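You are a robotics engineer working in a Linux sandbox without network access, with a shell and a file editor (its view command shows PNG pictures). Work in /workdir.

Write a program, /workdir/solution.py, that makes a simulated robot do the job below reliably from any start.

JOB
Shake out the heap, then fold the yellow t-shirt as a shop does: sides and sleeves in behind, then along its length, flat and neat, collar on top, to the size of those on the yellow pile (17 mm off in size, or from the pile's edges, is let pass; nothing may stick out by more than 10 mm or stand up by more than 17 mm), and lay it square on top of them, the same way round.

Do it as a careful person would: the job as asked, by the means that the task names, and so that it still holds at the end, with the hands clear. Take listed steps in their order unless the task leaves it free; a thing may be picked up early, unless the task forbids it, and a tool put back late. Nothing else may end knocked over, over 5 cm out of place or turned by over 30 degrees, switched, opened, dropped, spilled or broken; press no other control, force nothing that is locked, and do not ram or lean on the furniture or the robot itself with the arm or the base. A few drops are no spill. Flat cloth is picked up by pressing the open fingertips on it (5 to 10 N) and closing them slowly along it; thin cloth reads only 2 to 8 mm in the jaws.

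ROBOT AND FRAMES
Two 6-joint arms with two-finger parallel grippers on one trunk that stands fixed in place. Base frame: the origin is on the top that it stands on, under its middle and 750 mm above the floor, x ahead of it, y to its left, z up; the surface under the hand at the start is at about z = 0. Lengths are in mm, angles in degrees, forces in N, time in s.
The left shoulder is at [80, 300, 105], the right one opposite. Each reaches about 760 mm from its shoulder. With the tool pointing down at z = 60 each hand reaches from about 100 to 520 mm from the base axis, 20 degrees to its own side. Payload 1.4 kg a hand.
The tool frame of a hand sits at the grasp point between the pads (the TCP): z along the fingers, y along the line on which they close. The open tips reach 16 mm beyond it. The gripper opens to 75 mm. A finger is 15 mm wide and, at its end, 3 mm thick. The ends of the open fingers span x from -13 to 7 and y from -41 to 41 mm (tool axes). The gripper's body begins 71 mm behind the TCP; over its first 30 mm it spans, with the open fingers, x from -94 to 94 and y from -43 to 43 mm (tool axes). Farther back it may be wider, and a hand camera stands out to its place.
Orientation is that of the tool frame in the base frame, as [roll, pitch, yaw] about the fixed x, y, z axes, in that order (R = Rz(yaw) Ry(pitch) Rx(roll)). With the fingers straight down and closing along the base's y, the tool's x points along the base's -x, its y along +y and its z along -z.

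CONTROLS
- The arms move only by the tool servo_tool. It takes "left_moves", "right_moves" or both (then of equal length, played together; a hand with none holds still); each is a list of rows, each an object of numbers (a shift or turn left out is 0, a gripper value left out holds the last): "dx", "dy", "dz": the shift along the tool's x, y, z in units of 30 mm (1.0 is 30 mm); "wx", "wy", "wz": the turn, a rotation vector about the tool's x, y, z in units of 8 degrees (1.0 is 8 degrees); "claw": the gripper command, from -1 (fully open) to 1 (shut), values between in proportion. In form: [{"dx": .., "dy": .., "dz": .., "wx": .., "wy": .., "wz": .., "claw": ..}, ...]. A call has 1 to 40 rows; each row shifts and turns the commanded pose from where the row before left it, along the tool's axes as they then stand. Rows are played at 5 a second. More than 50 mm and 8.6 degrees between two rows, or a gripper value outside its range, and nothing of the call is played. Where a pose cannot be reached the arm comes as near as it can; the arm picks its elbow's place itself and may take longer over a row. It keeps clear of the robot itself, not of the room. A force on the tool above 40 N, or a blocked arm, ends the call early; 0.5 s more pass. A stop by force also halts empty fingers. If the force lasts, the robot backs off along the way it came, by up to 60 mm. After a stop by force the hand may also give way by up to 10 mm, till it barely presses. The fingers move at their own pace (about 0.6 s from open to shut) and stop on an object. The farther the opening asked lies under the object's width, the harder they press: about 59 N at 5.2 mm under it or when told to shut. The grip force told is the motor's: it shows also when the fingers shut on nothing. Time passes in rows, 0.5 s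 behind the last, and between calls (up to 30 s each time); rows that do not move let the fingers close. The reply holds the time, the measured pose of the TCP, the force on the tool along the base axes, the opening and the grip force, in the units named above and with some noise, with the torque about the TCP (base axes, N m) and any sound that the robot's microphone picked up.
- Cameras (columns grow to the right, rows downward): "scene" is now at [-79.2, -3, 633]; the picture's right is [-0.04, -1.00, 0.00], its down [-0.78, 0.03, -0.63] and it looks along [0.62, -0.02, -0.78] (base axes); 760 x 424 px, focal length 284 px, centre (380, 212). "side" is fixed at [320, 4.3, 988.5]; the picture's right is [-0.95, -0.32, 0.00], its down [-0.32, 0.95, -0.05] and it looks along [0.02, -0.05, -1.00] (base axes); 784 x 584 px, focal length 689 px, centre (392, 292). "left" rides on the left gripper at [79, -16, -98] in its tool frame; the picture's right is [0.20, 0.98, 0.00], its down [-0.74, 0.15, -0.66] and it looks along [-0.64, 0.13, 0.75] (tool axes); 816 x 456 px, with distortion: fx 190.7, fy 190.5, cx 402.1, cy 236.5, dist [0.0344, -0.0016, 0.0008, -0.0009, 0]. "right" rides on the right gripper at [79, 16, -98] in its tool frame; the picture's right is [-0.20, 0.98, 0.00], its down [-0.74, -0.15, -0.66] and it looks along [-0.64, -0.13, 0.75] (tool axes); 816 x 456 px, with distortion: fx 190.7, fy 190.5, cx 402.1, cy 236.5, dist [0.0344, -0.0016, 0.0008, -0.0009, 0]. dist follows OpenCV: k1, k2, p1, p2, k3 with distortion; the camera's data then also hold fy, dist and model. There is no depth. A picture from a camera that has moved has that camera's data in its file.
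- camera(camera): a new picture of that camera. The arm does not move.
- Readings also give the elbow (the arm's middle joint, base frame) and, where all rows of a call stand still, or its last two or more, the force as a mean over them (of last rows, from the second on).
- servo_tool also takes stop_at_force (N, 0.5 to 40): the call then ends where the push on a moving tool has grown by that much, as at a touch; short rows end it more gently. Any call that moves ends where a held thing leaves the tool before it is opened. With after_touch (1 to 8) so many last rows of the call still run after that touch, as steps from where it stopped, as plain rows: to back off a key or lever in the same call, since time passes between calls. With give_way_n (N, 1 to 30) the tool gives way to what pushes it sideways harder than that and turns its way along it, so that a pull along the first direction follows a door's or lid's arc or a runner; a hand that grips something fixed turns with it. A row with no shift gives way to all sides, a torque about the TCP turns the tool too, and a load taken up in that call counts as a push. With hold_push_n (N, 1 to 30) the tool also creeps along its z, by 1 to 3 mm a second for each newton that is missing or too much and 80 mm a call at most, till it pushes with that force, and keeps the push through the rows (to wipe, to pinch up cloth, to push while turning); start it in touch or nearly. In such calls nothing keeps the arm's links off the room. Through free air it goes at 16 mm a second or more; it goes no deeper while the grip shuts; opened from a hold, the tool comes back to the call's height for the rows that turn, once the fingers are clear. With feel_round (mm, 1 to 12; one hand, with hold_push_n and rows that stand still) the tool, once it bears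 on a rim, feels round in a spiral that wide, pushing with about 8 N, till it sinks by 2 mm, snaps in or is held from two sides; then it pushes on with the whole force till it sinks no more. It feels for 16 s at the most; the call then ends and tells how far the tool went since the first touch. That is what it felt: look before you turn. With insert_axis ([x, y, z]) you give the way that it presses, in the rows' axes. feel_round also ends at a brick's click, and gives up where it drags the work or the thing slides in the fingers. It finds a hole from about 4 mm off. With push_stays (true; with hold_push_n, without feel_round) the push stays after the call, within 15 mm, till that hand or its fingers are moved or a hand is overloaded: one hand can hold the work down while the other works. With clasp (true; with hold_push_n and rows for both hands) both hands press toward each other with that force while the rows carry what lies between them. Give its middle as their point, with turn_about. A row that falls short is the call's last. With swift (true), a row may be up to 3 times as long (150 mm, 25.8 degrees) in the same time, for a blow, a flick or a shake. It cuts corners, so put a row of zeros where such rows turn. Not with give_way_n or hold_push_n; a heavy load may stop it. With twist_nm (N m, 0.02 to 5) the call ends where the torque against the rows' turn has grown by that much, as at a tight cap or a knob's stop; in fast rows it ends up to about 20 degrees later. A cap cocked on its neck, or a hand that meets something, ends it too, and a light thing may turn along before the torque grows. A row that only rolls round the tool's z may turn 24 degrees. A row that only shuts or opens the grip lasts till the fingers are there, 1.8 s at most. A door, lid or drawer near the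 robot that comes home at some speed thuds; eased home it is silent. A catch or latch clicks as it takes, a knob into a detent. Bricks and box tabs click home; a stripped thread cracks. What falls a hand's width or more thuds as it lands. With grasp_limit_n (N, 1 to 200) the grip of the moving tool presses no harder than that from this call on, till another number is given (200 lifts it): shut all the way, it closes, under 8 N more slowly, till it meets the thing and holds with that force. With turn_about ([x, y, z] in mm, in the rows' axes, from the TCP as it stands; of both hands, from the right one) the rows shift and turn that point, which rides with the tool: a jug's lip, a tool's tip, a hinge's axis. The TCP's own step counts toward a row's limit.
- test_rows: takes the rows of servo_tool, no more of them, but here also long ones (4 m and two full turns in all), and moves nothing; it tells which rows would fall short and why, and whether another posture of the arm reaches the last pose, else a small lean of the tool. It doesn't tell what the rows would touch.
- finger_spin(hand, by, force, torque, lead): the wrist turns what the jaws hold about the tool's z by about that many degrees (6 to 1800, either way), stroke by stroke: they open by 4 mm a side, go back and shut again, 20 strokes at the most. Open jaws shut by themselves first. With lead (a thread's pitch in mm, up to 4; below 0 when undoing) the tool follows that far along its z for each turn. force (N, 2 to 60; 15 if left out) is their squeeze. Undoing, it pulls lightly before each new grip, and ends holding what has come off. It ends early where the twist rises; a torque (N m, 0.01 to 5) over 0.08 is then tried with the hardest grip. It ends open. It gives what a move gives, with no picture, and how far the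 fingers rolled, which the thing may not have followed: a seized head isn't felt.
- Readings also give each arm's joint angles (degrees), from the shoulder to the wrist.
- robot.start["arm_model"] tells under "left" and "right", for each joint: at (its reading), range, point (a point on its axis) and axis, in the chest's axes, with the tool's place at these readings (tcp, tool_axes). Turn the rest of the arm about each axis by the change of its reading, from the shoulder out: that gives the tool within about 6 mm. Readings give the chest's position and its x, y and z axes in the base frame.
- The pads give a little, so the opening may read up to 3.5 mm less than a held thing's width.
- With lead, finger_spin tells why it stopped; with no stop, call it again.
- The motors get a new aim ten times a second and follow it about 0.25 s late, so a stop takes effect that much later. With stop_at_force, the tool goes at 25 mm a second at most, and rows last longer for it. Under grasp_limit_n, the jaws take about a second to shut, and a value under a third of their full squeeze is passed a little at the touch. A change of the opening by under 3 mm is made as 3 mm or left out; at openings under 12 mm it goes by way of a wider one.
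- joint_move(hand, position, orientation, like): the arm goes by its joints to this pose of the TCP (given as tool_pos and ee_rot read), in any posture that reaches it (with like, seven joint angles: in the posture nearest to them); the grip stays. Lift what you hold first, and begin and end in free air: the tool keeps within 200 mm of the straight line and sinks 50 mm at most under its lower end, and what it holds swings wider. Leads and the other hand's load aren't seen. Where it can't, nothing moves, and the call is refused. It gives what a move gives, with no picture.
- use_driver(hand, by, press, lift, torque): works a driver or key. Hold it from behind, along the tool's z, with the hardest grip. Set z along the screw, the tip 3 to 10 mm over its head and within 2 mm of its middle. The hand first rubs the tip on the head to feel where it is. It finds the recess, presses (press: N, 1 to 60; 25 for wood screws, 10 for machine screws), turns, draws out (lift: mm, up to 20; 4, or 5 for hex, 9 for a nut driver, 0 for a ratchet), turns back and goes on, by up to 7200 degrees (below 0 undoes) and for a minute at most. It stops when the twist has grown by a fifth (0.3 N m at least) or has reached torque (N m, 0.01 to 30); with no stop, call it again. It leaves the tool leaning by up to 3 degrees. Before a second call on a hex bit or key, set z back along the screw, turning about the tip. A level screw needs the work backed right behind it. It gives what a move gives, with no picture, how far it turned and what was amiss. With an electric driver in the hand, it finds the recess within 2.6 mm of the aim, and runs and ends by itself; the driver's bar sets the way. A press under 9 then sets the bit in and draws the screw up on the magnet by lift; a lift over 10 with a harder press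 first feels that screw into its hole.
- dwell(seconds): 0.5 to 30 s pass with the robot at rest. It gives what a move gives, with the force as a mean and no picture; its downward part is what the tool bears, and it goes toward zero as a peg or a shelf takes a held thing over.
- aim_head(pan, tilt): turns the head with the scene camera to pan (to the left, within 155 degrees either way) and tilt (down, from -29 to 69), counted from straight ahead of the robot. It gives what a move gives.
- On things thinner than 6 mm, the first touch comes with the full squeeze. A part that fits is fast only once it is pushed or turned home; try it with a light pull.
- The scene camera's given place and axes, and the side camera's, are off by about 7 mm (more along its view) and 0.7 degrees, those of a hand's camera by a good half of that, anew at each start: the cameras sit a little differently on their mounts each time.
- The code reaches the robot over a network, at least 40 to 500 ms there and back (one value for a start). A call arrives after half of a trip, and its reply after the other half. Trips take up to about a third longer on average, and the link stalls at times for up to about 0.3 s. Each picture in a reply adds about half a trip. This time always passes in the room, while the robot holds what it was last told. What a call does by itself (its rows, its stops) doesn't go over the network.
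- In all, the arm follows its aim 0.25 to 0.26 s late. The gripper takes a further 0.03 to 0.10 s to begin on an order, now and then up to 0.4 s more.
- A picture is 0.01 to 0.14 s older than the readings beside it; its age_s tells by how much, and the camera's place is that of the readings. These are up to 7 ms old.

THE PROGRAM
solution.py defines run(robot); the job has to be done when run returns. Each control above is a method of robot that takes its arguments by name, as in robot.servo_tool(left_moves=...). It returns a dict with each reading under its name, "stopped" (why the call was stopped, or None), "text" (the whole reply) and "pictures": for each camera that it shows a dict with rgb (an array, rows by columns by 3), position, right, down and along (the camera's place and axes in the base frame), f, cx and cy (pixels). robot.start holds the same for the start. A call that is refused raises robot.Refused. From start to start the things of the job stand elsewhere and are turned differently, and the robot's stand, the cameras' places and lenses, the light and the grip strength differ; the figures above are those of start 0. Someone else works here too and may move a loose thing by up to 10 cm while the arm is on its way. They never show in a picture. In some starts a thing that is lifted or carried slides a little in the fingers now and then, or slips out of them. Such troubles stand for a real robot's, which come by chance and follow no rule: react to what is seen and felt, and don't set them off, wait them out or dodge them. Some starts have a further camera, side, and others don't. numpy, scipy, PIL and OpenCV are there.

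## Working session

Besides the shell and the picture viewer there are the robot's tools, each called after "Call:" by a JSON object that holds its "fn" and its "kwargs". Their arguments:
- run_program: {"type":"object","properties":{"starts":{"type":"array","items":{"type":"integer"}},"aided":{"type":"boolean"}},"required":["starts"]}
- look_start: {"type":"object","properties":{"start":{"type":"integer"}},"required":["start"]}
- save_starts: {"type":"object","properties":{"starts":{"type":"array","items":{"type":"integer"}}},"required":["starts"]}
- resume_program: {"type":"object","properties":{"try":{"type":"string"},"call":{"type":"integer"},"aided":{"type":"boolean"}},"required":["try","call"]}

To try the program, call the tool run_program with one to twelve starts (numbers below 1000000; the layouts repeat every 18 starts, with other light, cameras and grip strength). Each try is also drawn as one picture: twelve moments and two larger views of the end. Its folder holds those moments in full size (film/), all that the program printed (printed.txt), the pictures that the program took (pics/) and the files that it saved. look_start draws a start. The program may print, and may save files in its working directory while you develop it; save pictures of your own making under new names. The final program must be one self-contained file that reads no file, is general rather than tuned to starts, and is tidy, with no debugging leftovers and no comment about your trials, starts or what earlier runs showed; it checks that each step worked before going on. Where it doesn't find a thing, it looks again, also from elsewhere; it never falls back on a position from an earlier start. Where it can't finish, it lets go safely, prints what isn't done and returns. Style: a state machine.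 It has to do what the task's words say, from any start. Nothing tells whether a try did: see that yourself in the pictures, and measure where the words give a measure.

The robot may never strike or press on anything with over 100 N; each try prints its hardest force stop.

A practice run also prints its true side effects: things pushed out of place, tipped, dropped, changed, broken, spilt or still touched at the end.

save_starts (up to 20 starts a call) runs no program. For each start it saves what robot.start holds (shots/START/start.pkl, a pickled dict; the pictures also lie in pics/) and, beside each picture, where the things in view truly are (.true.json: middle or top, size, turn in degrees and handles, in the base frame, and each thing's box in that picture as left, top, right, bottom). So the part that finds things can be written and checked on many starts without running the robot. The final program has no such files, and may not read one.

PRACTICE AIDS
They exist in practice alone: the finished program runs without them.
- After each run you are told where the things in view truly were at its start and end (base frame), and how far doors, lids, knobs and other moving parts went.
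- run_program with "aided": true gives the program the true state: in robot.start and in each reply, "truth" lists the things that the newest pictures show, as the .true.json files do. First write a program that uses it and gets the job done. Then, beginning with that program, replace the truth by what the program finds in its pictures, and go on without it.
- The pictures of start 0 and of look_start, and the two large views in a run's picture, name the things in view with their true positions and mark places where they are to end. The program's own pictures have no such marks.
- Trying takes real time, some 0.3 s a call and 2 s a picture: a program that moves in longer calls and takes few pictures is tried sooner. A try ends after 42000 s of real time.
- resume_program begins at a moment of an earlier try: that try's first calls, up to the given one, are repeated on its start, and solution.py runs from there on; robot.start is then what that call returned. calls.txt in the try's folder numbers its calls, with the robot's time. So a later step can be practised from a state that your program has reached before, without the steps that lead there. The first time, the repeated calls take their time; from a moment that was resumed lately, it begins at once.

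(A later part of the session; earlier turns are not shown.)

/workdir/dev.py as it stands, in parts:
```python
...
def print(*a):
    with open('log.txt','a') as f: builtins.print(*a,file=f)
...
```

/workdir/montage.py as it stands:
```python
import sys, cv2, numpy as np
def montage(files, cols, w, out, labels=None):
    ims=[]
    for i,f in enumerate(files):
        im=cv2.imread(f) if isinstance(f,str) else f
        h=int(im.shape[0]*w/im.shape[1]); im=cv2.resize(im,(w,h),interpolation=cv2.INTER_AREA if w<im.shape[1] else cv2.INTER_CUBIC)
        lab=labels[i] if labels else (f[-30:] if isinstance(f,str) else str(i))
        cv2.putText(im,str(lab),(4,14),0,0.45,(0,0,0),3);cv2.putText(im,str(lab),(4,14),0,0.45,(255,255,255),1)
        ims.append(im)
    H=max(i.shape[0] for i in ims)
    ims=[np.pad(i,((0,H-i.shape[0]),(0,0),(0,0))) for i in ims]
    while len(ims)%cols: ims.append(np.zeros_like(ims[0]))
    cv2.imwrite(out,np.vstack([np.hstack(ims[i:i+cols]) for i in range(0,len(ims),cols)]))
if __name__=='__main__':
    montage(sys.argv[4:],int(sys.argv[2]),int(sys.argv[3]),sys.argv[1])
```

```bash
cd /workdir; ls runs | grep 065; cat ov.py; cat truth.py; cat stackv.py; cat pics.py; cat vis.py; ls /tmp/*.py
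```

```text
065_start197
065_start198
065_start199
065_start200
065_start201
065_start202
065_start203
065_start208
065_start209
065_start210
065_start212
065_start213
import sys,glob,re
for d in sorted(glob.glob(f'runs/{sys.argv[1]}_start*'),key=lambda d:int(d.split('start')[-1])):
    n=d.split('start')[-1]
    if len(sys.argv)>2 and n not in sys.argv[2].split(','): continue
    o=['']
    for l in open(d+'/log.txt'):
        if not l.startswith('='): continue
        l=l[1:].strip()
        if l.startswith('hang area'):
            m=re.search(r'print (\d+).*half (\d+) tilt/dep/w/over/mid (.*)',l); t=eval(m[3])
            if o[-1].startswith(('hang','trade')): o[-1]+="(L%d)"%max(eval(re.search(r"depths (.*?])",l)[1]))
            else: o[-1]+=f'(h{m[2]} t{t[0]} d{t[1]} w{t[2]} o{t[3]}'+(' P' if int(m[1])>2000 else '')+')'
        elif l.startswith('TROUBLE'): o.append('!!'+l.split(' ',2)[2].split('|')[0].strip()[:28]+'!!')
        elif l.startswith('retry'): o.append('r:'+l.split()[2][:7])
        elif re.match(r'\w+ t=',l):
            s=l.split()[0]
            if s in ('choose_regrip','survey'): continue
            o.append(s+('@'+l.split('t=')[1].split('.')[0] if s in('grab_heap','spread','fold_side','take_hem','END','stack') else ''))
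        else: o.append(l[:200])
    print(n,' '.join(o)); print()
"""truth.py RUN: the stacked shirt in the true pile's frame"""
import sys,glob,json,numpy as np
for d in sorted(glob.glob(f'runs/{sys.argv[1]}_start*')):
    L=open(d+'/log.txt').read().split('\n')
    for i,l in enumerate(L):
        if not l.startswith('= check_stack'): continue
        T=[json.loads(x.split('TRUTH ')[1]) for x in L[i:i+7] if 'TRUTH' in x]
        if len(T)<2: continue
        s=T[0]; p=max([t for t in T if t['name'].startswith('folded')],key=lambda t:t['centre'][2]); a=np.radians(p['yaw']-90); R=np.array([[np.cos(a),-np.sin(a)],[np.sin(a),np.cos(a)]])
        f=lambda P:np.round((np.array(P)[...,:2]-p['centre'][:2])@R).astype(int).tolist()
        print(d[-3:],'corners',f(s['corners']),'hem',f(s['own_corners'][:2]),'neck',f(s['neck']),'mid',f(s['centre']),'top',s['top_z'],'|',[x[12:] for x in L[i:i+14] if 'stacked' in x])
"""stackv.py RUN [starts]: the pile before and after the lay, from above"""
import sys; from pics import *
ims=[];lab=[]
for d in dirs(sys.argv[1]):
    n=d.split('start')[-1]
    if len(sys.argv)>2 and n not in sys.argv[2].split(','): continue
    A=listing(d)
    f=lambda st,c:[e[3] for e in A if e[0]==st and e[2]==c]
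    if not f('check_stack','right'): continue
    box=((220,560),(-400,-60))
    sd=f('check_stack','side'); pre=f('check_folded','side')
    ims+=[top(load(pre[-1]),(230,570),(-170,170),20,0.8) if pre else top(load(f('check_folded','scene')[-1]),(230,570),(-170,170),20,0.8),
          top(load(f('sight_pile','right')[0]),*box,46,0.8) if f('sight_pile','right') else np.zeros((425,425,3),np.uint8),
          top(load(f('check_stack','right')[-1]),*box,62,0.8), top(load(sd[-1]),*box,62,0.8) if sd else np.zeros((425,425,3),np.uint8)]
    lab+=[n+' packet','bare','stacked','side']
montage([np.clip(i*1.2,0,255).astype(np.uint8) for i in ims],4,425,'v/a.png',lab)
"""pictures of a run by state: usage pics.py RUN STATE CAMERA which(last/first/all) [starts] [max]"""
import sys,glob,re,cv2,numpy as np
from montage import montage
from vis import load,top
def listing(d):
    """(state, visit, camera, file, log line) for every picture"""
    txt=open(d+'/log.txt').read()
    files={c:sorted(glob.glob(d+f'/pics/*_{c}.png')) for c in ('scene','side','left','right')}
    files={c:f[max(len(f)-txt.count('] camera '+c),0):] for c,f in files.items()}
    out=[]; state=None; visit=0
    for l in open(d+'/log.txt'):
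        m=re.match(r'= (\w+) t=',l)
        if m: state=m[1]; visit+=1
        m=re.search(r'\] camera (\w+)',l)
        if m and files[m[1]]: out.append((state,visit,m[1],files[m[1]].pop(0),l))
    return out
def dirs(run): return sorted(glob.glob(f'runs/{run}_*'),key=lambda s:int(s.split('start')[-1].split('_')[0]))
import numpy as np, cv2, json, glob
def load(f):
    p=json.load(open(f[:-4]+'.json')); p={k:(np.array(v) if isinstance(v,list) else v) for k,v in p.items()}
    p['rgb']=cv2.imread(f)[:,:,::-1].copy(); return p
def project(p,P):
    d=np.asarray(P,float)-p['position']; z=d@p['along']; z=np.where(z>1,z,np.nan)
    x=d@p['right']/z; y=d@p['down']/z
    if 'dist' in p:
        k1,k2,p1,p2,k3=p['dist']; r2=x*x+y*y; s=1+k1*r2+k2*r2*r2
        s=np.where(r2<9,s,np.nan)
        x,y=x*s+2*p1*x*y+p2*(r2+2*x*x), y*s+p1*(r2+2*y*y)+2*p2*x*y
    return np.stack([p['cx']+p['f']*x,p['cy']+p.get('fy',p['f'])*y],-1)
def top(p,x=(0,600),y=(-400,400),z=0,s=1.0,grid=True,marks=()):
    X,Y=np.meshgrid(np.arange(x[1],x[0],-s),np.arange(y[1],y[0],-s),indexing='ij')
    uv=np.nan_to_num(project(p,np.stack([X,Y,np.full_like(X,z,dtype=float)],-1)),nan=-100).astype(np.float32)
    im=cv2.remap(p['rgb'][:,:,::-1],uv[...,0],uv[...,1],cv2.INTER_CUBIC)
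    if grid:
        for gx in range(int(np.ceil(x[0]/100))*100,x[1]+1,100):
            for gy in range(int(np.ceil(y[0]/100))*100,y[1]+1,100):
                cv2.drawMarker(im,(int((y[1]-gy)/s),int((x[1]-gx)/s)),(255,255,255) if gy else (255,255,0),0,7)
    for m in marks: cv2.circle(im,(int((y[1]-m[1])/s),int((x[1]-m[0])/s)),3,(255,0,255),-1)
    return im
/tmp/built.py
/tmp/chk.py
/tmp/col.py
/tmp/dexp.py
/tmp/e1.py
/tmp/e_tmp.py
/tmp/ed.py
/tmp/hs2.py
/tmp/k1.py
/tmp/k2.py
/tmp/k3.py
/tmp/laystat.py
/tmp/lowpick.py
/tmp/m.py
/tmp/pilef.py
/tmp/pl.py
/tmp/prof.py
/tmp/pstat.py
/tmp/r1.py
/tmp/r2.py
/tmp/r3.py
/tmp/r4.py
/tmp/rim.py
/tmp/scan.py
/tmp/sp.py
/tmp/sv.py
/tmp/t1.py
/tmp/t10.py
/tmp/t171.py
/tmp/t2.py
/tmp/t3.py
/tmp/t4.py
/tmp/t5.py
/tmp/t6.py
/tmp/t7.py
/tmp/t8.py
/tmp/t9.py
/tmp/tips.py
/tmp/tipv.py
/tmp/two.py
/tmp/two2.py
/tmp/w.py
/tmp/wall.py
/tmp/z1.py
```

```bash
cd /workdir; python ov.py 065 | cut -c1-260
```

```text
197  park_tray park_tray grab_heap@26 hang(L413) exp one-vert(h0 t-40 d302 w120 o82) exp one-side(h0 t-40 d292 w120 o82) hang(L554) exp one-vert(h0 t40 d441 w114 o62) exp one-side(h0 t40 d424 w114 o62) stretch(h218 t4 d198 w228 o82) exp vert(h218 t0 d196 w228 

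198  park_tray park_tray grab_heap@22 hang(L199) exp one-vert(h0 t40 d122 w162 o43) exp one-side(h0 t40 d119 w144 o52) hang(L471) exp one-vert(h0 t-40 d326 w96 o114) exp one-side(h0 t40 d396 w84 o121) stretch(h193 t4 d233 w246 o8) lay_lower_edge lay from 232 t

199  park_tray grab_heap@10 hang(L221) exp one-vert(h0 t-40 d204 w78 o67) exp one-side(h0 t40 d152 w156 o39) hang(L458) exp one-vert(h0 t40 d376 w132 o86) exp one-side(h0 t-6 d449 w102 o19) stretch(h219 t-40 d129 w282 o46) exp snap(h219 t-36 d131 w294 o55) exp

200  park_tray grab_heap@11 hang(L222) exp one-vert(h0 t-40 d218 w72 o102) exp one-side(h0 t40 d147 w168 o28) hang(L506) exp one-vert(h0 t40 d372 w120 o108) exp one-side(h0 t40 d371 w96 o119) stretch(h201 t-2 d255 w306 o0) lay_lower_edge lay from 232 take_hem@

201  park_tray park_tray grab_heap@26 hang(L337) exp one-vert(h0 t16 d311 w102 o42) exp one-side(h0 t40 d257 w120 o50) hang(L447) exp one-vert(h0 t16 d447 w96 o19) exp one-side(h0 t-40 d316 w150 o112) stretch(h221 t28 d200 w246 o127) exp whirlB(h221 t36 d245 w

202  park_tray park_tray grab_heap@24 hang(L221) exp one-vert(h0 t-40 d206 w126 o67) exp one-side(h0 t-40 d211 w78 o77) hang(L392) exp one-vert(h0 t40 d320 w96 o66) exp one-side(h0 t40 d327 w108 o56) stretch(h198 t40 d148 w168 o3) exp whirlB(h198 t40 d134 w174

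203  park_tray park_tray grab_heap@25 hang(L346) exp one-vert(h0 t-40 d282 w108 o51) exp one-side(h0 t0 d356 w78 o9) hang(L479) exp one-vert(h0 t-40 d332 w132 o55) exp one-side(h0 t-40 d319 w90 o99) stretch(h203 t40 d177 w264 o7) exp vert(h203 t40 d185 w246 o2

208  park_tray park_tray park_tray grab_heap@46 hang(L339) exp one-vert(h0 t-32 d296 w114 o37) exp one-side(h0 t-40 d267 w114 o68) hang(L575) exp one-vert(h0 t40 d453 w108 o65) exp one-side(h0 t40 d480 w72 o43) stretch(h241 t18 d250 w222 o100 P) exp whirlB(h24

209  park_tray park_tray grab_heap@26 hang(L370) exp one-vert(h0 t40 d286 w102 o66) exp one-side(h0 t-40 d267 w156 o64) hang(L470) exp one-vert(h0 t-40 d312 w138 o114) exp one-side(h0 t-40 d311 w114 o99) stretch(h201 t-32 d150 w264 o107) exp vert(h201 t-30 d14

210  park_tray park_tray grab_heap@22 hang(L337) exp one-vert(h0 t40 d235 w90 o87) exp one-side(h0 t-38 d276 w90 o83) hang(L482) exp one-vert(h0 t-40 d307 w96 o122) exp one-side(h0 t-40 d337 w90 o98) stretch(h258 t24 d205 w312 o69 P) exp vert(h258 t24 d186 w33

212  park_tray park_tray grab_heap@28 hang(L337) exp one-vert(h0 t6 d330 w96 o34) exp one-side(h0 t38 d223 w108 o57) hang(L528) exp one-vert(h0 t-40 d395 w90 o125) exp one-side(h0 t-16 d245 w132 o-9) hang(L378) exp one-vert(h0 t-40 d341 w108 o46) exp one-side(

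213  park_tray park_tray grab_heap@23 hang(L405) exp one-vert(h0 t-40 d295 w102 o98) exp one-side(h0 t-12 d379 w102 o44) hang(L400) exp one-vert(h0 t0 d413 w114 o12) exp one-side(h0 t40 d377 w96 o19) stretch(h218 t40 d155 w192 o6 P) exp whirlB(h218 t26 d115 w1
```

```bash
cd /workdir; python ov.py 065 | sed -E 's/exp [a-zA-Z-]+\([^)]*\) ?//g' | cut -c1-2500
```

```text
197  park_tray park_tray grab_heap@26 hang(L413) hang(L554) stretch(h218 t4 d198 w228 o82) trade(L291) stretch(h201 t-6 d283 w300 o-2) lay_lower_edge lay from 232 take_hem@189 hem half 144(h148 t16 d376 w222 o108) turn_over take_hem@224 hem half 141(h145 t2 d385 w270 o57 P) spread@254 check_spread spread [408, 157, 180, 184, 10] [127, -3] take_hem@267 hem half 146(h150 t6 d378 w276 o48 P) spread@294 check_spread spread [394, 156, 180, 190, 5] [134, -8] fold_side@308 side left excess 14 [104, 104, 106, 110, 112, 112] fold_side@326 r:fingers r:clear r:clear !!no clear way for the arm!! park_tray grab_heap@366 hang(L355) hang STOP END@421

198  park_tray park_tray grab_heap@22 hang(L199) hang(L471) stretch(h193 t4 d233 w246 o8) lay_lower_edge lay from 232 take_hem@108 hem half 139(h143 t-2 d367 w246 o112 P) spread@128 check_spread spread [438, 157, 232, 248, 2] [138, -13] fold_side@141 side left excess -9 [86, 88, 88, 90, 90, 88] fold_side@157 side right excess -1 [24, 94, 96, 96, 98, 98] fold_length strip [440, 85, 2] [127, -16] [[78, -80], [85, -84], [88, -91], [88, -98]] corners [[352, 75], [374, -104]] across [59, -58] corners [[356, 80], [358, -125]] across [59, -58] flatten check_folded bundle [213, 186, 183] [402, -20] misfit [-7, 1] bulge 4 fetch_tray fetch_tray sight_pile felt right [-8, 0] -1 seen [23, -54] felt left [-8, 10] 1 seen [25, 34] felt left [-10, 11] 1 seen [16, 40] stack@264 fold end [-109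, 68] fold end [-101, -70] across [67, -72] flatten_stack top (80.0, [50, 49, 64, 65]) top (74.0, [47, 45, 58, 57]) check_stack stacked bare [221, 179] print [12, -10] over [-9, -7, 5, 12, 15, 9, -12] bulge 4 !!the shirt does not lie squar!! clear_pile park_tray park_tray grab_heap@367 hang(L312) hang STOP END@410

199  park_tray grab_heap@10 hang(L221) hang(L458) stretch(h219 t-40 d129 w282 o46) trade(L245) stretch(h157 t24 d248 w246 o70 P) lay_lower_edge lay from 232 take_hem@190 hem half 151(h155 t12 d365 w234 o22) turn_over take_hem@235 hem half 177 stretch(h221 t0 d280 w264 o9) lay_lower_edge lay from 232 take_hem@278 hem half 144(h148 t16 d373 w252 o98) turn_over take_hem@323 hem half 133(h140 t8 d392 w264 o84 P) spread@353 check_spread spread [406, 154, 186, 240, 6] [130, 1] fold_side@367 side left excess 10 [104, 104, 104, 106, 106, 108] fold_side@394 side right excess -2 [2, 38, 94, 96, 96, 96] fold_length strip [418, 90, 8] [127, -4] [[85, -84], [91, -90], [93, -97], [94, -103]] r:fingers strip [414, 90, 9] [126, -6] [[84, -83], [91, -91], [92, -97], [93, -105]] r:fingers strip [412, 91, 9] [125, -7] [[86, -81], [91, -91], [94, -97], [95, -102]] corners [[339, 95], [343, -97]] across [61, -58] corners [[343, 96], [347, -96]] across [61, -58] flatten check_folded bundle [217, 199, 191] [389, 34] misfit [-5, 14] bulge 3 fetch_tray fetch_tray sight_pile felt right [-7, -2] -6 seen [22, -50] felt left [-6, 8] -2 seen [22, 35] felt left [-7, 11] -2 seen [18, 40] stack@570 fold end [-107, 75] fold end [-106, -76] across [77, -78] flatten_stack top (92.0, [69, 38, 62, 71]) top (81.0, [61, 44, 50, 63]) check_stack stacked bare [221, 179] print [20, -8] over [-2, 2, 13, 10, 6, 7, -14] bulge 3 return_tray return_tray STOP END@654

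200  park_tray grab_heap@11 hang(L222) hang(L506) stretch(h201 t-2 d255 w306 o0) lay_lower_edge lay from 232 take_hem@117 hem half 145(h149 t-8 d390 w258 o119 P) spread@146 check_spread spread [389, 159, 246, 168, 3] [127, -15] take_hem@161 hem half 145(h149 t4 d396 w270 o90 P) spread@183 check_spread spread [400, 157, 206, 170, 3] [121, -10] fold_side@198 side left excess 4 [98, 98, 98, 98, 98, 102] fold_side@222 side right excess 0 [92, 94, 94, 96, 94, 98] fold_length strip [408, 87, 3] [120, -10] [[80, -80], [87, -88], [92, -92], [93, -97]] corners [[352, 91], [357, -108]] across [61, -57] corners [[351, 90], [357, -113]] across [61, -57] flatten check_folded bundle [208, 196, 183] [384, -7] misfit [-18, 15] bulge 6 fetch_tray fetch_tray sight_pile felt right [7, -2] -6 seen [9, -52] felt left [11, 9] -7 seen [2, 36] stack@347 fold end [-105, 76] fold end [-105, -73] across [79, -76] flatten_stack top (78.0, [50, 61, 61, 66]) top (73.0, [51, 62, 56, 66]) check_stack stacked bare [221, 179] print [-10, 7] over [11, 3, 19, 8, 5, 4, -3] bulge 3 !!the shirt does not lie squar!! clear_pile park_tray park_tray grab_heap@473 STOP END@473

201  park_tray park_tray grab_heap@26 hang(L337) hang(L447) stretch(h221 t28 d200 w246 o127) trade(L348) stretch(h170 t-22 d253 w258 o82 P) trade(L354) stretch(h241 t-36 d158 w276 o-7) trade(L341) stretch(h180 t-22 d240 w258 o38) lay_lower_edge lay from 232 take_hem@287 hem half 143(h147 t-34 d330 w234 o37) turn_over take_hem@330 hem half 139(h143 t10 d389 w270 o49 P) spread@359 check_spread spread [436, 155, 204, 208, 7] [136, -10] fold_side@372 side left excess 1 [88, 88, 88, 96, 98, 102] fold_side@395 side right excess -2 [0, 0, 20, 92, 94, 96] fold_length strip [432, 87, 6] [130, -11] [[81, -81], [87, -87], [89, -89], [106, -91]] corners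 [[342, 103], [373, -96]] across [59, -59] corners [[341, 103], [364, -108]] across [59, -59] flatten check_folded bundle [214, 195, 188] [393, 18] misfit [-6, 15] bulge 7 fetch_tray fetch_tray sight_pile felt right [-2, -3] 0 seen [16, -50] felt left [-8, 6] -2 seen [22, 38] felt left [-6, 8] -3 seen [15, 42] stack@519 fold end [-105, 67] fold end [-107, -75] across [71, -72] flatten_stack top (86.0, [66, 51, 66, 64]) top (80.0, [59, 53, 63, 54]) check_stack stacked bare [224, 182] print [-1, -31] over [-1, -15, 13, 17, 8, 2, 3] bulge 9 !!the shirt does not lie squar!! clear_pile park_tray park_tray grab_heap@626 STOP END@626

202  park_tray park_tray grab_heap@24 hang(L221) hang(L392) stretch(h198 t40 d148 w168 o3) trade(L242) stretch(h152 t-20 d106 w270 o91) untwist hang(L379) hang(L390) stretch(h182 t16 d166 w300 o45) trade(L217) stretch(h139 t-40 d95 w306 o50) untwist hang(L498) stretch(h200 t20 d176 w288 o48) trade(L239) stretch(h155 t-18 d272 w246 o10) lay_lower_edge lay from 232 take_hem@433 hem half 106 stretch(h118 t30 d377 w168 o52) lay_lower_edge lay from 232 take_hem@480 hem half 124(h140 t-2 d331 w276 o1) lay_lower_edge lay from 232 take_hem@505 hem half 139(h143 t-18 d372 w252 o18) turn_over take_hem@542 hem half 143(h147 t-14 d394 w270 o65 P) spread@567 check_spread spread [436, 161, 190, 244, 4] [131, -5] fold_side@580 side left excess 11 [104, 108, 108, 108, 108, 108] fold_side@601 side right excess -60 [0, 0, 0, 40, 90, 92] fold_length strip [434, 85, 4] [129, -2] [[78, -83], [86, -86], [88, -87], [93, -94]] corners [[352, 92], [370, -99]] across [61, -62] corners [[354, 101], [367, -109]] across [61, -62] flatten STOP END@659

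203  park_tray park_tray grab_heap@25 hang(L346) hang(L479) stretch(h203 t40 d177 w264 o7) trade(L236) stretch(h137 t18 d59 w156 o98) trade(L159) hang(L409) stretch(h241 t6 d198 w246 o74) trade(L287) stretch(h201 t-30 d104 w228 o170) trade(L276) stretch(h243 t8 d222 w246 o76 P) trade(L326) stretch(h221 t0 d265 w294 o0) lay_lower_edge lay from 232 take_hem@441 hem half 148(h152 t-6 d364 w228 o132 P) spread@466 check_spread spread [396, 161, 206, 238, 1] [124, -5] fold_side@480 side left excess 5 [102, 102, 102, 102, 104, 104] fold_side@503 side right excess -13 [34, 48, 62, 84, 86, 90] fold_length strip [400, 84, -1] [123, 9] [[73, -74], [85, -85], [90, -89], [100, -94]] corners [[357, 96], [351, -93]] across [57, -57] corners [[357, 106], [356, -99]] across [57, -57] flatten check_folded bundle [211, 195, 184] [393, 2] misfit [-10, 9] bulge 1 fetch_tray fetch_tray sight_pile felt right [-1, -8] -6 seen [18, -44] felt left [0, 0] 6 seen [18, 38] stack@628 fold end [-106, 73] fold end [-106, -66] across [77, -66] flatten_stack STOP END@658

208  park_tray park_tray park_tray grab_heap@46 hang(L339) hang(L575) stretch(h241 t18 d250 w222 o100 P) trade(L352) stretch(h201 t-12 d276 w234 o12) lay_lower_edge lay from 232 take_hem@215 hem half 106 stretch(h131 t-16 d399 w246 o32 P) lay_lower_edge lay from 232 take_hem@248 hem half 134(h140 t-22 d384 w174 o108) turn_over take_hem@287 hem half 133(h140 t20 d396 w192 o41 P) trade(L396) !!a move ended short of its go!! untwist hang !!no cloth hangs from the hand!! untwist hang !!no cloth hangs from the hand!! untwist hang !!no cloth hangs from the hand!! untwist hang !!no cloth hangs from the hand!! STOP END@368

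209  park_tray park_tray grab_heap@26 hang(L370) hang(L470) stretch(h201 t-32 d150 w264 o107) trade(L313) stretch(h200 t36 d259 w252 o85) trade(L444) stretch(h198 t-8 d221 w270 o6) lay_lower_edge lay from 232 take_hem@248 hem half 141(h145 t-36 d361 w204 o68) turn_over take_hem@287 hem half 142(h146 t22 d399 w270 o37 P) spread@316 check_spread spread [429, 158, 200, 206, 4] [127, -21] fold_side@330 side left excess -14 [82, 82, 82, 82, 84, 84] fold_side@347 r:fingers r:fingers r:fingers !!the fingers hold too little!! park_tray grab_heap@411 STOP END@411

210  park_tray park_tray grab_heap@22 hang(L337) hang(L482) stretch(h258 t24 d205 w312 o69 P) trade(L339) stretch(h214 t12 d72 w312 o62) lay_lower_edge lay from 232 take_hem@175 hem half 128(h140 t8 d371 w264 o63 P) spread@190 check_spread spread [452, 152, 186, 176, 1] [135, 24] fold_side@202 side left excess 2 [92, 94, 96, 100, 106, 110] fold_side@217 side right excess 8 [102, 102, 104, 106, 108, 108] fold_length strip [445, 88, 4] [132, 13] [[77, -78], [88, -85], [94, -100], [99, -114]] r:fingers strip [444, 88, 4] [129, 12] [[76, -77], [88, -85], [95, -101], [100, -112]] r:fingers strip [441, 87, 3] [127, 12] [[72, -70], [87, -87], [97, -99], [107, -107]] corners [[351, 109], [336, -96]] across [59, -56] corners [[354, 111], [339, -97]] across [59, -56] flatten check_folded bundle [211, 206, 175] [388, 31] misfit [-15, 18] bulge 12 fetch_tray fetch_tray sight_pile felt right [-8, -5] -7 seen [24, -48] felt left [-13, -3] 3 seen [28, 46] felt left [-13, 1] 4 seen [16, 40] stack@345 fold end [-103, 70] fold end [-99, -80] across [75, -80] flatten_stack top (84.0, [49, 60, 71, 62]) top (78.0, [47, 58, 63, 56]) check_stack stacked bare [220, 177] print [-9, -6] over [17, 5, 9, 11, 13, 9, -8] bulge 7 !!the shirt does not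 lie squar!! clear_pile park_tray park_tray grab_heap@454 STOP END@454

212  park_tray park_tray grab_heap@28 hang(L337) hang(L528) hang(L378) stretch(h203 t12 d218 w216 o158) trade(L281) stretch(h239 t14 d215 w252 o84) trade(L342) stretch(h221 t2 d254 w306 o1) lay_lower_edge lay from 232 take_hem@288 hem half 149(h153 t-30 d371 w252 o62) turn_over take_hem@327 hem half 136(h140 t30 d382 w258 o27 P) spread@349 check_spread spread [430, 156, 230, 248, 19] [139, -96] fold_side@364 side left excess 3 [94, 96, 100, 102, 106, 106] fold_side@386 side right excess 1 [98, 100, 100, 98, 98, 98] fold_length strip [432, 93, 20] [130, -108] [[87, -93], [94, -93], [97, -97], [109, -97]] corners [[338, 112], [358, -101]] across [64, -72] corners [[342, 104], [357, -105]] across [64, -72] flatten check_folded bundle [215, 205, 203] [393, -6] misfit [-6, 14] bulge 6 fetch_tray fetch_tray sight_pile felt right [92, 4] -1 seen [-63, -29] felt right [81, 5] -1 seen [35, -61] felt right [83, 2] 2 seen [26, -56] felt left [-20, 88] -12 seen [2, -44] !!the fingertips do not meet t!! sight_pile felt right [98, 11] 1 seen [-70, -35] felt right [96, 8] -5 seen [27, -54] felt left [-28, 89] -3 seen [9, -46] !!the fingertips do not meet t!! sight_pile felt right [82, 11] 2 seen [-55, -41] felt right [58, -11] 2 seen [53, -43] felt right [78, 16] 2 seen [-5, -75] felt left [-18, 80] -13 seen [4, -37] !!the fingertips do not meet t!! clear_pile !!no clear way for the arm!! clear_pile STOP END@646

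213  park_tray park_tray grab_heap@23 hang(L405) hang(L400) stretch(h218 t40 d155 w192 o6 P) trade(L205) stretch(h140 t-12 d325 w204 o14 P) lay_lower_edge lay from 232 take_hem@181 hem half 124(h140 t-22 d373 w222 o40) turn_over take_hem@222 hem half 166 stretch(h239 t22 d247 w294 o69 P) trade(L389) stretch(h222 t-8 d230 w264 o9) lay_lower_edge lay from 232 take_hem@310 hem half 136(h140 t-12 d374 w264 o68 P) spread@326 check_spread spread [388, 154, 206, 202, -3] [126, 11] fold_side@343 side left excess 4 [96, 98, 98, 100, 98, 98] fold_side@368 side right excess -4 [0, 0, 90, 92, 90, 92] fold_length strip [399, 87, -4] [115, 21] [[80, -82], [88, -89], [91, -89], [95, -91]] r:fingers strip [398, 88, -4] [115, 20] [[81, -78], [89, -91], [93, -88], [97, -87]] corners [[353, 102], [348, -87]] across [61, -60] corners [[348, 108], [347, -95]] across [61, -60] flatten check_folded bundle [209, 185, 171] [376, -1] misfit [-10, 5] bulge 3 fetch_tray fetch_tray sight_pile felt right [5, -14] -1 seen [9, -38] felt left [5, -10] 2 seen [10, 53] stack@501 fold end [-105, 65] fold end [-103, -69] across [64, -66] flatten_stack top (83.0, [62, 51, 64, 66]) top (74.0, [60, 50, 49, 58]) check_stack stacked bare [220, 178] print [7, 0] over [9, -4, -2, 6, 12, 13, -11] bulge 3 return_tray return_tray return_tray END@594
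```

```bash
cd /workdir; python truth.py 064; python truth.py 065; python truth.py 063; python truth.py 062; grep TRUTH runs/065_start200/log.txt | tail -8 | cut -c1-700
```

```text
181 corners [[-84, 98], [-82, -100], [114, -88], [115, 89]] hem [[-80, -48], [-79, 46]] neck [-95, 0] mid [22, 0] top 76.0 | ['bare [217, 176] print [-1, 1] over [5, -2, 12, 4, 6, 8, -10] bulge 6']
182 corners [[-72, 92], [-66, -87], [135, -84], [126, 92]] hem [[-59, -47], [-56, 17]] neck [-78, 12] mid [39, -1] top 75.0 | ['bare [224, 181] print [17, 6] over [-3, -5, 1, 4, 17, 16, -12] bulge 3']
183 corners [[-90, 102], [-100, -89], [107, -88], [115, 86]] hem [[-82, -34], [-79, 73]] neck [-102, 13] mid [12, 0] top 75.0 | ['bare [229, 187] print [-18, 3] over [8, -5, 4, 8, 2, 7, -2] bulge 2']
198 corners [[-83, 75], [-66, -96], [129, -88], [113, 95]] hem [[-69, -49], [-76, 41]] neck [-77, -20] mid [30, -6] top 74.0 | ['bare [221, 179] print [12, -10] over [-9, -7, 5, 12, 15, 9, -12] bulge 4']
199 corners [[-69, 86], [-81, -94], [119, -95], [110, 97]] hem [[-83, -74], [-61, 64]] neck [-83, -12] mid [26, -3] top 81.0 | ['bare [221, 179] print [20, -8] over [-2, 2, 13, 10, 6, 7, -14] bulge 3']
200 corners [[-91, 102], [-86, -103], [108, -99], [109, 91]] hem [[-80, -57], [-67, 56]] neck [-101, 13] mid [13, -3] top 73.0 | ['bare [221, 179] print [-10, 7] over [11, 3, 19, 8, 5, 4, -3] bulge 3']
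201 corners [[-71, 92], [-104, -82], [117, -100], [109, 81]] hem [[-79, -38], [-85, 49]] neck [-104, -26] mid [16, -8] top 80.0 | ['bare [224, 182] print [-1, -31] over [-1, -15, 13, 17, 8, 2, 3] bulge 9']
210 corners [[-75, 120], [-81, -90], [115, -93], [106, 100]] hem [[-69, -49], [-76, 72]] neck [-100, 0] mid [15, 4] top 78.0 | ['bare [220, 177] print [-9, -6] over [17, 5, 9, 11, 13, 9, -8] bulge 7']
213 corners [[-76, 102], [-75, -85], [125, -89], [119, 90]] hem [[-23, -44], [-75, 74]] neck [-86, 4] mid [28, 2] top 74.0 | ['bare [220, 178] print [7, 0] over [9, -4, -2, 6, 12, 13, -11] bulge 3']
170 corners [[-110, 99], [-87, -77], [108, -76], [103, 114]] hem [[-78, -62], [-70, 90]] neck [-103, 13] mid [13, 13] top 81.0 | ['bare [222, 179] print [-12, 1] over [6, 4, 6, 4, 6, 12, -10] bulge 5']
174 corners [[-90, 98], [-48, -96], [118, -70], [105, 119]] hem [[-67, -36], [-68, 52]] neck [-81, 4] mid [29, 16] top 86.0 | ['bare [220, 178] print [10, 4] over [5, 11, 4, 1, 12, 14, -14] bulge 5']
178 corners [[-96, 101], [-78, -90], [107, -77], [111, 101]] hem [[-81, -69], [-68, 77]] neck [-95, 18] mid [18, 10] top 83.0 | ['bare [225, 182] print [-5, 11] over [11, 1, 9, 0, 4, 13, -14] bulge 9']
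    TRUTH {"name": "yellow t-shirt", "centre": [381.0, -4.0, 11.0], "corners": [[284.0, 91.0, 10.0], [288.0, -97.0, 16.0], [463.0, -106.0, 7.0], [490.0, 83.0, 13.0]], "top_z": 32.0, "own_corners": [[484.0, -8.0, 5.0], [489.0, 26.0, 2.0], [410.0, -10.0, 9.0], [396.0, -68.0, 8.0]], "lies_open": 0.29, "neck": [480.0, 12.0, 2.0]}
    TRUTH {"name": "folded yellow t-shirt", "centre": [308.0, -399.0, 35.0], "size": [189.0, 229.0, 21.0], "yaw": 72.0, "tilt": 0, "foot_top_z": [25.0, 46.0]}
    TRUTH {"name": "folded yellow t-shirt", "centre": [310.0, -394.0, 14.0], "size": [189.0, 229.0, 21.0], "yaw": 70.0, "tilt": 0, "foot_top_z": [2.0, 26.0]}
    TRUTH {"name": "stock tray", "centre": [309.0, -396.0, 11.0], "size": [230.0, 280.0, 22.0], "yaw": 71.0, "tilt": 0, "foot_top_z": [0.0, 22.0]}
    TRUTH {"name": "yellow t-shirt", "centre": [409.0, -236.0, 56.0], "corners": [[301.0, -134.0, 51.0], [314.0, -339.0, 62.0], [507.0, -328.0, 56.0], [502.0, -138.0, 66.0]], "top_z": 73.0, "own_corners": [[318.0, -293.0, 53.0], [327.0, -179.0, 54.0], [374.0, -246.0, 51.0], [392.0, -290.0, 62.0]], "lies_open": 0.31, "neck": [295.0, -224.0, 47.0]}
    TRUTH {"name": "folded yellow t-shirt", "centre": [396.0, -233.0, 35.0], "size": [189.0, 229.0, 21.0], "yaw": 92.0, "tilt": 0, "foot_top_z": [25.0, 46.0]}
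    TRUTH {"name": "folded yellow t-shirt", "centre": [393.0, -228.0, 14.0], "size": [189.0, 229.0, 21.0], "yaw": 90.0, "tilt": 0, "foot_top_z": [2.0, 26.0]}
    TRUTH {"name": "stock tray", "centre": [395.0, -227.0, 11.0], "size": [230.0, 280.0, 22.0], "yaw": 91.0, "tilt": 0, "foot_top_z": [0.0, 22.0]}
```

```bash
cd /workdir; cat > /tmp/neck.py <<'EOF'
import sys,glob,json,re,numpy as np
for run in sys.argv[1:]:
  for d in sorted(glob.glob(f'runs/{run}_start*')):
    L=open(d+'/log.txt').read().split('\n')
    for i,l in enumerate(L):
        if not l.startswith('= check_stack'): continue
        T=[json.loads(x.split('TRUTH ')[1]) for x in L[i:i+7] if 'TRUTH' in x]
        if len(T)<2: continue
        s=T[0]; p=max([t for t in T if t['name'].startswith('folded')],key=lambda t:t['centre'][2]); a=np.radians(p['yaw']-90); R=np.array([[np.cos(a),-np.sin(a)],[np.sin(a),np.cos(a)]])
        f=lambda P:np.round((np.array(P)[...,:2]-p['centre'][:2])@R).astype(int).tolist()
        j=max(k for k in range(i) if L[k].startswith('= stack t'))
        j0=max(k for k in range(i) if L[k].startswith('= sight_pile t'))
        print(d[-3:],'far',f(s['corners'])[2:], [x[4:] for x in L[j0:i] if x.startswith('=   f')])
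        k=[k for k in range(j,i) if 'across' in L[k]][0]
        for x in L[k:i+2]:
            m=re.search(r' n(\[.*?\])',x)
            if m: print('     neck',f(eval(m[1])),eval(m[1])[2],end='')
            m=re.findall(r'\| ([lr])\d+ (\[.*?\]) e(\[.*?\]).*? g([\d.]+)',x)
            if len(m)==2 and eval(m[0][1])[2]<120: print('   hands',[(h,f(eval(q)),eval(q)[2],e,g) for h,q,e,g in m],end='')
        print()
EOF
python /tmp/neck.py 064 065
```

```text
181 far [[114, -88], [115, 89]] ['felt right [0, -23] -6 seen [16, -30]', 'felt right [1, -24] -7 seen [14, -54]', 'felt left [1, -14] -3 seen [14, 57]', 'fold end [-103, 70]', 'fold end [-99, -68]']
     neck [-102, 3] 74   hands [('l', [57, 75], 87, '[0,-6,8]', '6.2'), ('r', [61, -66], 79, '[3,4,4]', '6.2')]     neck [-96, 3] 50     neck [-94, 1] 50     neck [-93, 1] 49     neck [-94, 1] 48     neck [-95, 0] 47     neck [-95, 0] 47     neck [-95, 0] 47     neck [-95, 0] 47
182 far [[135, -84], [126, 92]] ['felt right [13, -1] -2 seen [0, -52]', 'felt left [15, 9] -5 seen [-2, 34]', 'felt left [17, 8] -6 seen [13, 42]', 'fold end [-106, 67]', 'fold end [-107, -69]']
     neck [-104, 7] 87   hands [('l', [59, 69], 86, '[1,-9,10]', '6.0'), ('r', [58, -70], 86, '[3,5,6]', '5.8')]     neck [-77, 13] 47     neck [-77, 14] 47     neck [-76, 15] 48     neck [-77, 14] 48     neck [-78, 13] 47     neck [-77, 13] 47     neck [-78, 12] 47     neck [-78, 12] 47
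183 far [[107, -88], [115, 86]] ['felt right [12, 3] -2 seen [5, -54]', 'felt left [4, 13] -2 seen [8, 31]', 'felt left [5, 14] -2 seen [12, 42]', 'fold end [-106, 69]', 'fold end [-106, -72]']
     neck [-120, 23] 65   hands [('l', [58, 78], 87, '[1,-6,7]', '7.2'), ('r', [64, -71], 84, '[-1,3,3]', '7.0')]     neck [-107, 13] 48     neck [-103, 11] 47     neck [-102, 12] 47     neck [-102, 12] 47     neck [-104, 13] 47     neck [-104, 13] 47     neck [-102, 13] 47     neck [-102, 13] 47
198 far [[129, -88], [113, 95]] ['felt right [-8, 0] -1 seen [23, -54]', 'felt left [-8, 10] 1 seen [25, 34]', 'felt left [-10, 11] 1 seen [16, 40]', 'fold end [-109, 68]', 'fold end [-101, -70]']
     neck [-117, -6] 84   hands [('l', [73, 73], 92, '[-1,-7,8]', '7.3'), ('r', [81, -64], 84, '[-2,6,4]', '7.5')]     neck [-85, -20] 50     neck [-78, -19] 49     neck [-77, -20] 47     neck [-77, -20] 47
199 far [[119, -95], [110, 97]] ['felt right [-7, -2] -6 seen [22, -50]', 'felt left [-6, 8] -2 seen [22, 35]', 'felt left [-7, 11] -2 seen [18, 40]', 'fold end [-107, 75]', 'fold end [-106, -76]']
     neck [-103, -21] 80   hands [('l', [75, 86], 86, '[-1,-6,5]', '7.3'), ('r', [83, -72], 81, '[-2,6,5]', '6.8')]     neck [-85, -11] 62     neck [-86, -11] 59     neck [-83, -12] 49     neck [-83, -12] 49
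200 far [[108, -99], [109, 91]] ['felt right [7, -2] -6 seen [9, -52]', 'felt left [11, 9] -7 seen [2, 36]', 'fold end [-105, 76]', 'fold end [-105, -73]']
     neck [-124, 4] 65   hands [('l', [80, 80], 79, '[-6,-5,4]', '7.0'), ('r', [81, -77], 78, '[-2,4,2]', '6.4')]     neck [-98, 10] 47     neck [-99, 11] 47     neck [-101, 13] 47     neck [-101, 13] 47
201 far [[117, -100], [109, 81]] ['felt right [-2, -3] 0 seen [16, -50]', 'felt left [-8, 6] -2 seen [22, 38]', 'felt left [-6, 8] -3 seen [15, 42]', 'fold end [-105, 67]', 'fold end [-107, -75]']
     neck [-125, -12] 61   hands [('l', [73, 73], 87, '[-1,-10,8]', '6.4'), ('r', [83, -63], 88, '[-3,8,6]', '6.2')]     neck [-106, -25] 47     neck [-103, -27] 47     neck [-104, -26] 47     neck [-104, -26] 47
210 far [[115, -93], [106, 100]] ['felt right [-8, -5] -7 seen [24, -48]', 'felt left [-13, -3] 3 seen [28, 46]', 'felt left [-13, 1] 4 seen [16, 40]', 'fold end [-103, 70]', 'fold end [-99, -80]']
     neck [-130, 12] 70   hands [('l', [70, 81], 91, '[-3,-4,5]', '7.4'), ('r', [78, -73], 78, '[-4,3,2]', '7.0')]     neck [-101, -2] 47     neck [-99, 0] 47     neck [-100, 0] 47     neck [-100, 0] 47
213 far [[125, -89], [119, 90]] ['felt right [5, -14] -1 seen [9, -38]', 'felt left [5, -10] 2 seen [10, 53]', 'fold end [-105, 65]', 'fold end [-103, -69]']
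     neck [-120, 5] 71   hands [('l', [74, 64], 90, '[-4,-1,5]', '6.7'), ('r', [78, -66], 85, '[0,3,4]', '7.2')]     neck [-89, -1] 47     neck [-83, 5] 47     neck [-86, 4] 47     neck [-86, 4] 47
```

```bash
cd /workdir; cat seqv.py; cat /tmp/sv.py; cat montage.py; grep -h "END t" runs/06[0-5]*/log.txt | tr '\n' ';' | cut -c1-2500; ls runs | cut -d_ -f1 | uniq -c | tail -22 | tr '\n' ' '
```

```text
"""seqv.py RUN starts: side pictures of the folding, from above"""
import sys; from pics import *
ims=[];lab=[]
for d in dirs(sys.argv[1]):
    n=d.split('start')[-1]
    if len(sys.argv)>2 and n not in sys.argv[2].split(','): continue
    A=listing(d); row=[]
    f=lambda st,c:[e[3] for e in A if e[0]==st and e[2]==c]
    cam='side' if f('check_spread','side') else 'scene'
    for st,k,z in (('check_spread',-1,4),('fold_length',0,10),('fold_length',-1,10),('flatten',0,18),('check_folded',0,18)):
        p=f(st,cam)
        row.append(top(load(p[k]),(90,590),(-250,250),z,1.0) if p else np.zeros((500,500,3),np.uint8)); lab.append(n+' '+st)
    ims+=row
montage([np.clip(i*1.2,0,255).astype(np.uint8) for i in ims],5,400,'v/a.png',lab)
import sys; sys.path.insert(0,'/workdir')
from pics import *
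ims=[];lab=[]
for n in sys.argv[1].split(','):
    d='runs/'+n.replace('_','_start'); A=listing(d)
    f=lambda st,c:[e[3] for e in A if e[0]==st and e[2]==c]
    cam='side' if f('check_spread','side') else 'scene'
    for st,k,z,c in (('check_spread',-1,4,cam),('fold_side',-1,6,'scene'),('fold_length',0,10,cam)):
        p=f(st,c); ims.append(top(load(p[k]),(100,620),(-260,260),z,1.0) if p else np.zeros((520,520,3),np.uint8)); lab.append(n+' '+st)
montage([np.clip(i*1.25,0,255).astype(np.uint8) for i in ims],6,330,'v/a.png',lab)
import sys, cv2, numpy as np
def montage(files, cols, w, out, labels=None):
    ims=[]
    for i,f in enumerate(files):
        im=cv2.imread(f) if isinstance(f,str) else f
        h=int(im.shape[0]*w/im.shape[1]); im=cv2.resize(im,(w,h),interpolation=cv2.INTER_AREA if w<im.shape[1] else cv2.INTER_CUBIC)
        lab=labels[i] if labels else (f[-30:] if isinstance(f,str) else str(i))
        cv2.putText(im,str(lab),(4,14),0,0.45,(0,0,0),3);cv2.putText(im,str(lab),(4,14),0,0.45,(255,255,255),1)
        ims.append(im)
    H=max(i.shape[0] for i in ims)
    ims=[np.pad(i,((0,H-i.shape[0]),(0,0),(0,0))) for i in ims]
    while len(ims)%cols: ims.append(np.zeros_like(ims[0]))
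    cv2.imwrite(out,np.vstack([np.hstack(ims[i:i+cols]) for i in range(0,len(ims),cols)]))
if __name__=='__main__':
    montage(sys.argv[4:],int(sys.argv[2]),int(sys.argv[3]),sys.argv[1])
= END t=294.6 real 4199;= END t=316.8 real 3782;= END t=310.1 real 3748;= END t=413.0 real 5058;= END t=310.5 real 3840;= END t=304.6 real 3671;= END t=411.1 real 4062;= END t=367.1 real 3956;= END t=295.3 real 3935;= END t=293.9 real 3995;= END t=401.5 real 4105;= END t=350.2 real 4492;= END t=283.6 real 2396;= END t=408.5 real 4107;= END t=287.3 real 3985;= END t=315.4 real 3605;= END t=364.7 real 3349;= END t=417.4 real 4153;= END t=297.6 real 4030;= END t=283.1 real 4174;= END t=402.4 real 3331;= END t=482.3 real 4727;= END t=284.1 real 3763;= END t=292.0 real 4293;= END t=397.6 real 3281;= END t=609.6 real 4989;= END t=573.6 real 4719;= END t=437.4 real 4235;= END t=441.7 real 4373;= END t=447.7 real 4473;= END t=443.6 real 5027;= END t=446.2 real 4400;= END t=237.8 real 2763;= END t=458.0 real 5531;= END t=265.1 real 2398;= END t=463.0 real 4968;= END t=421.4 real 4519;= END t=410.9 real 4249;= END t=654.1 real 6232;= END t=473.0 real 4689;= END t=626.5 real 6299;= END t=659.7 real 7318;= END t=658.6 real 7198;= END t=368.6 real 3974;= END t=411.0 real 4758;= END t=454.2 real 4771;= END t=646.0 real 5640;= END t=594.4 real 6051;
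     12 044       1 045      12 046       1 047       1 048       1 049       1 050       1 051       1 052       1 053       1 054      12 055       1 056       1 057       1 058       1 059       1 060      12 061      12 062      12 063      12 064      12 065 
```

```bash
cd /workdir; python seqv.py 065 198,201,210,212; grep -h "END t" runs/05[6-9]*/log.txt runs/060*/log.txt; for r in 056 057 058 059 060; do head -3 runs/${r}_*/log.txt | cut -c1-150; done
```

```text
= END t=274.3 real 894
= END t=387.5 real 237
= END t=350.7 real 354
= END t=350.1 real 422
edges [(1, 505.804729599143), (91, 429.30711816622227), (-179, 263.98490232222986), (-89, 895.6439849264167)] pile [292, -414] -11 [227.5 185.6]
= spread t=0 #0
 #1 [129s t=162.5]    | l40 [131,146,92] e[-199,-174,-138] a[21,2,4] F[1,1,-3] g24.2/0 | r40 [131,-147,93] e[-199,173,-137] a[26,-2,-4] F[0,-1,-2] g24
edges [(1, 505.804729599143), (91, 429.30711816622227), (-179, 263.98490232222986), (-89, 895.6439849264167)] pile [292, -414] -11 [227.5 185.6]
= check_folded t=0 #0
 #1 [2s t=] camera side  [[484,-33,18],[449,29,4],[379,-59,14],[405,-50,21]] n[463,12,2] open 0.25 top 44.0
edges [(1, 505.804729599143), (91, 429.30711816622227), (-179, 263.98490232222986), (-89, 895.6439849264167)] pile [292, -414] -11 [227.5 185.6]
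= check_folded t=0 #0
 #1 [1s t=] camera side  [[484,-33,18],[449,29,4],[379,-59,14],[405,-50,21]] n[463,12,2] open 0.25 top 44.0
edges [(1, 505.804729599143), (91, 429.30711816622227), (-179, 263.98490232222986), (-89, 895.6439849264167)] pile [292, -414] -11 [227.5 185.6]
= check_folded t=0 #0
 #1 [1s t=] camera side  [[484,-33,18],[449,29,4],[379,-59,14],[405,-50,21]] n[463,12,2] open 0.25 top 44.0
edges [(1, 505.804729599143), (91, 429.30711816622227), (-179, 263.98490232222986), (-89, 895.6439849264167)] pile [292, -414] -11 [227.5 185.6]
 #1 [1s t=] camera side  [[484,-33,18],[449,29,4],[379,-59,14],[405,-50,21]] n[463,12,2] open 0.25 top 44.0
 #2 [3s t=257.1]    | r1 [328,-321,231] e[-2,-1,1] a[26,-2,-4] F[-1,-1,1] g74.6/0
```

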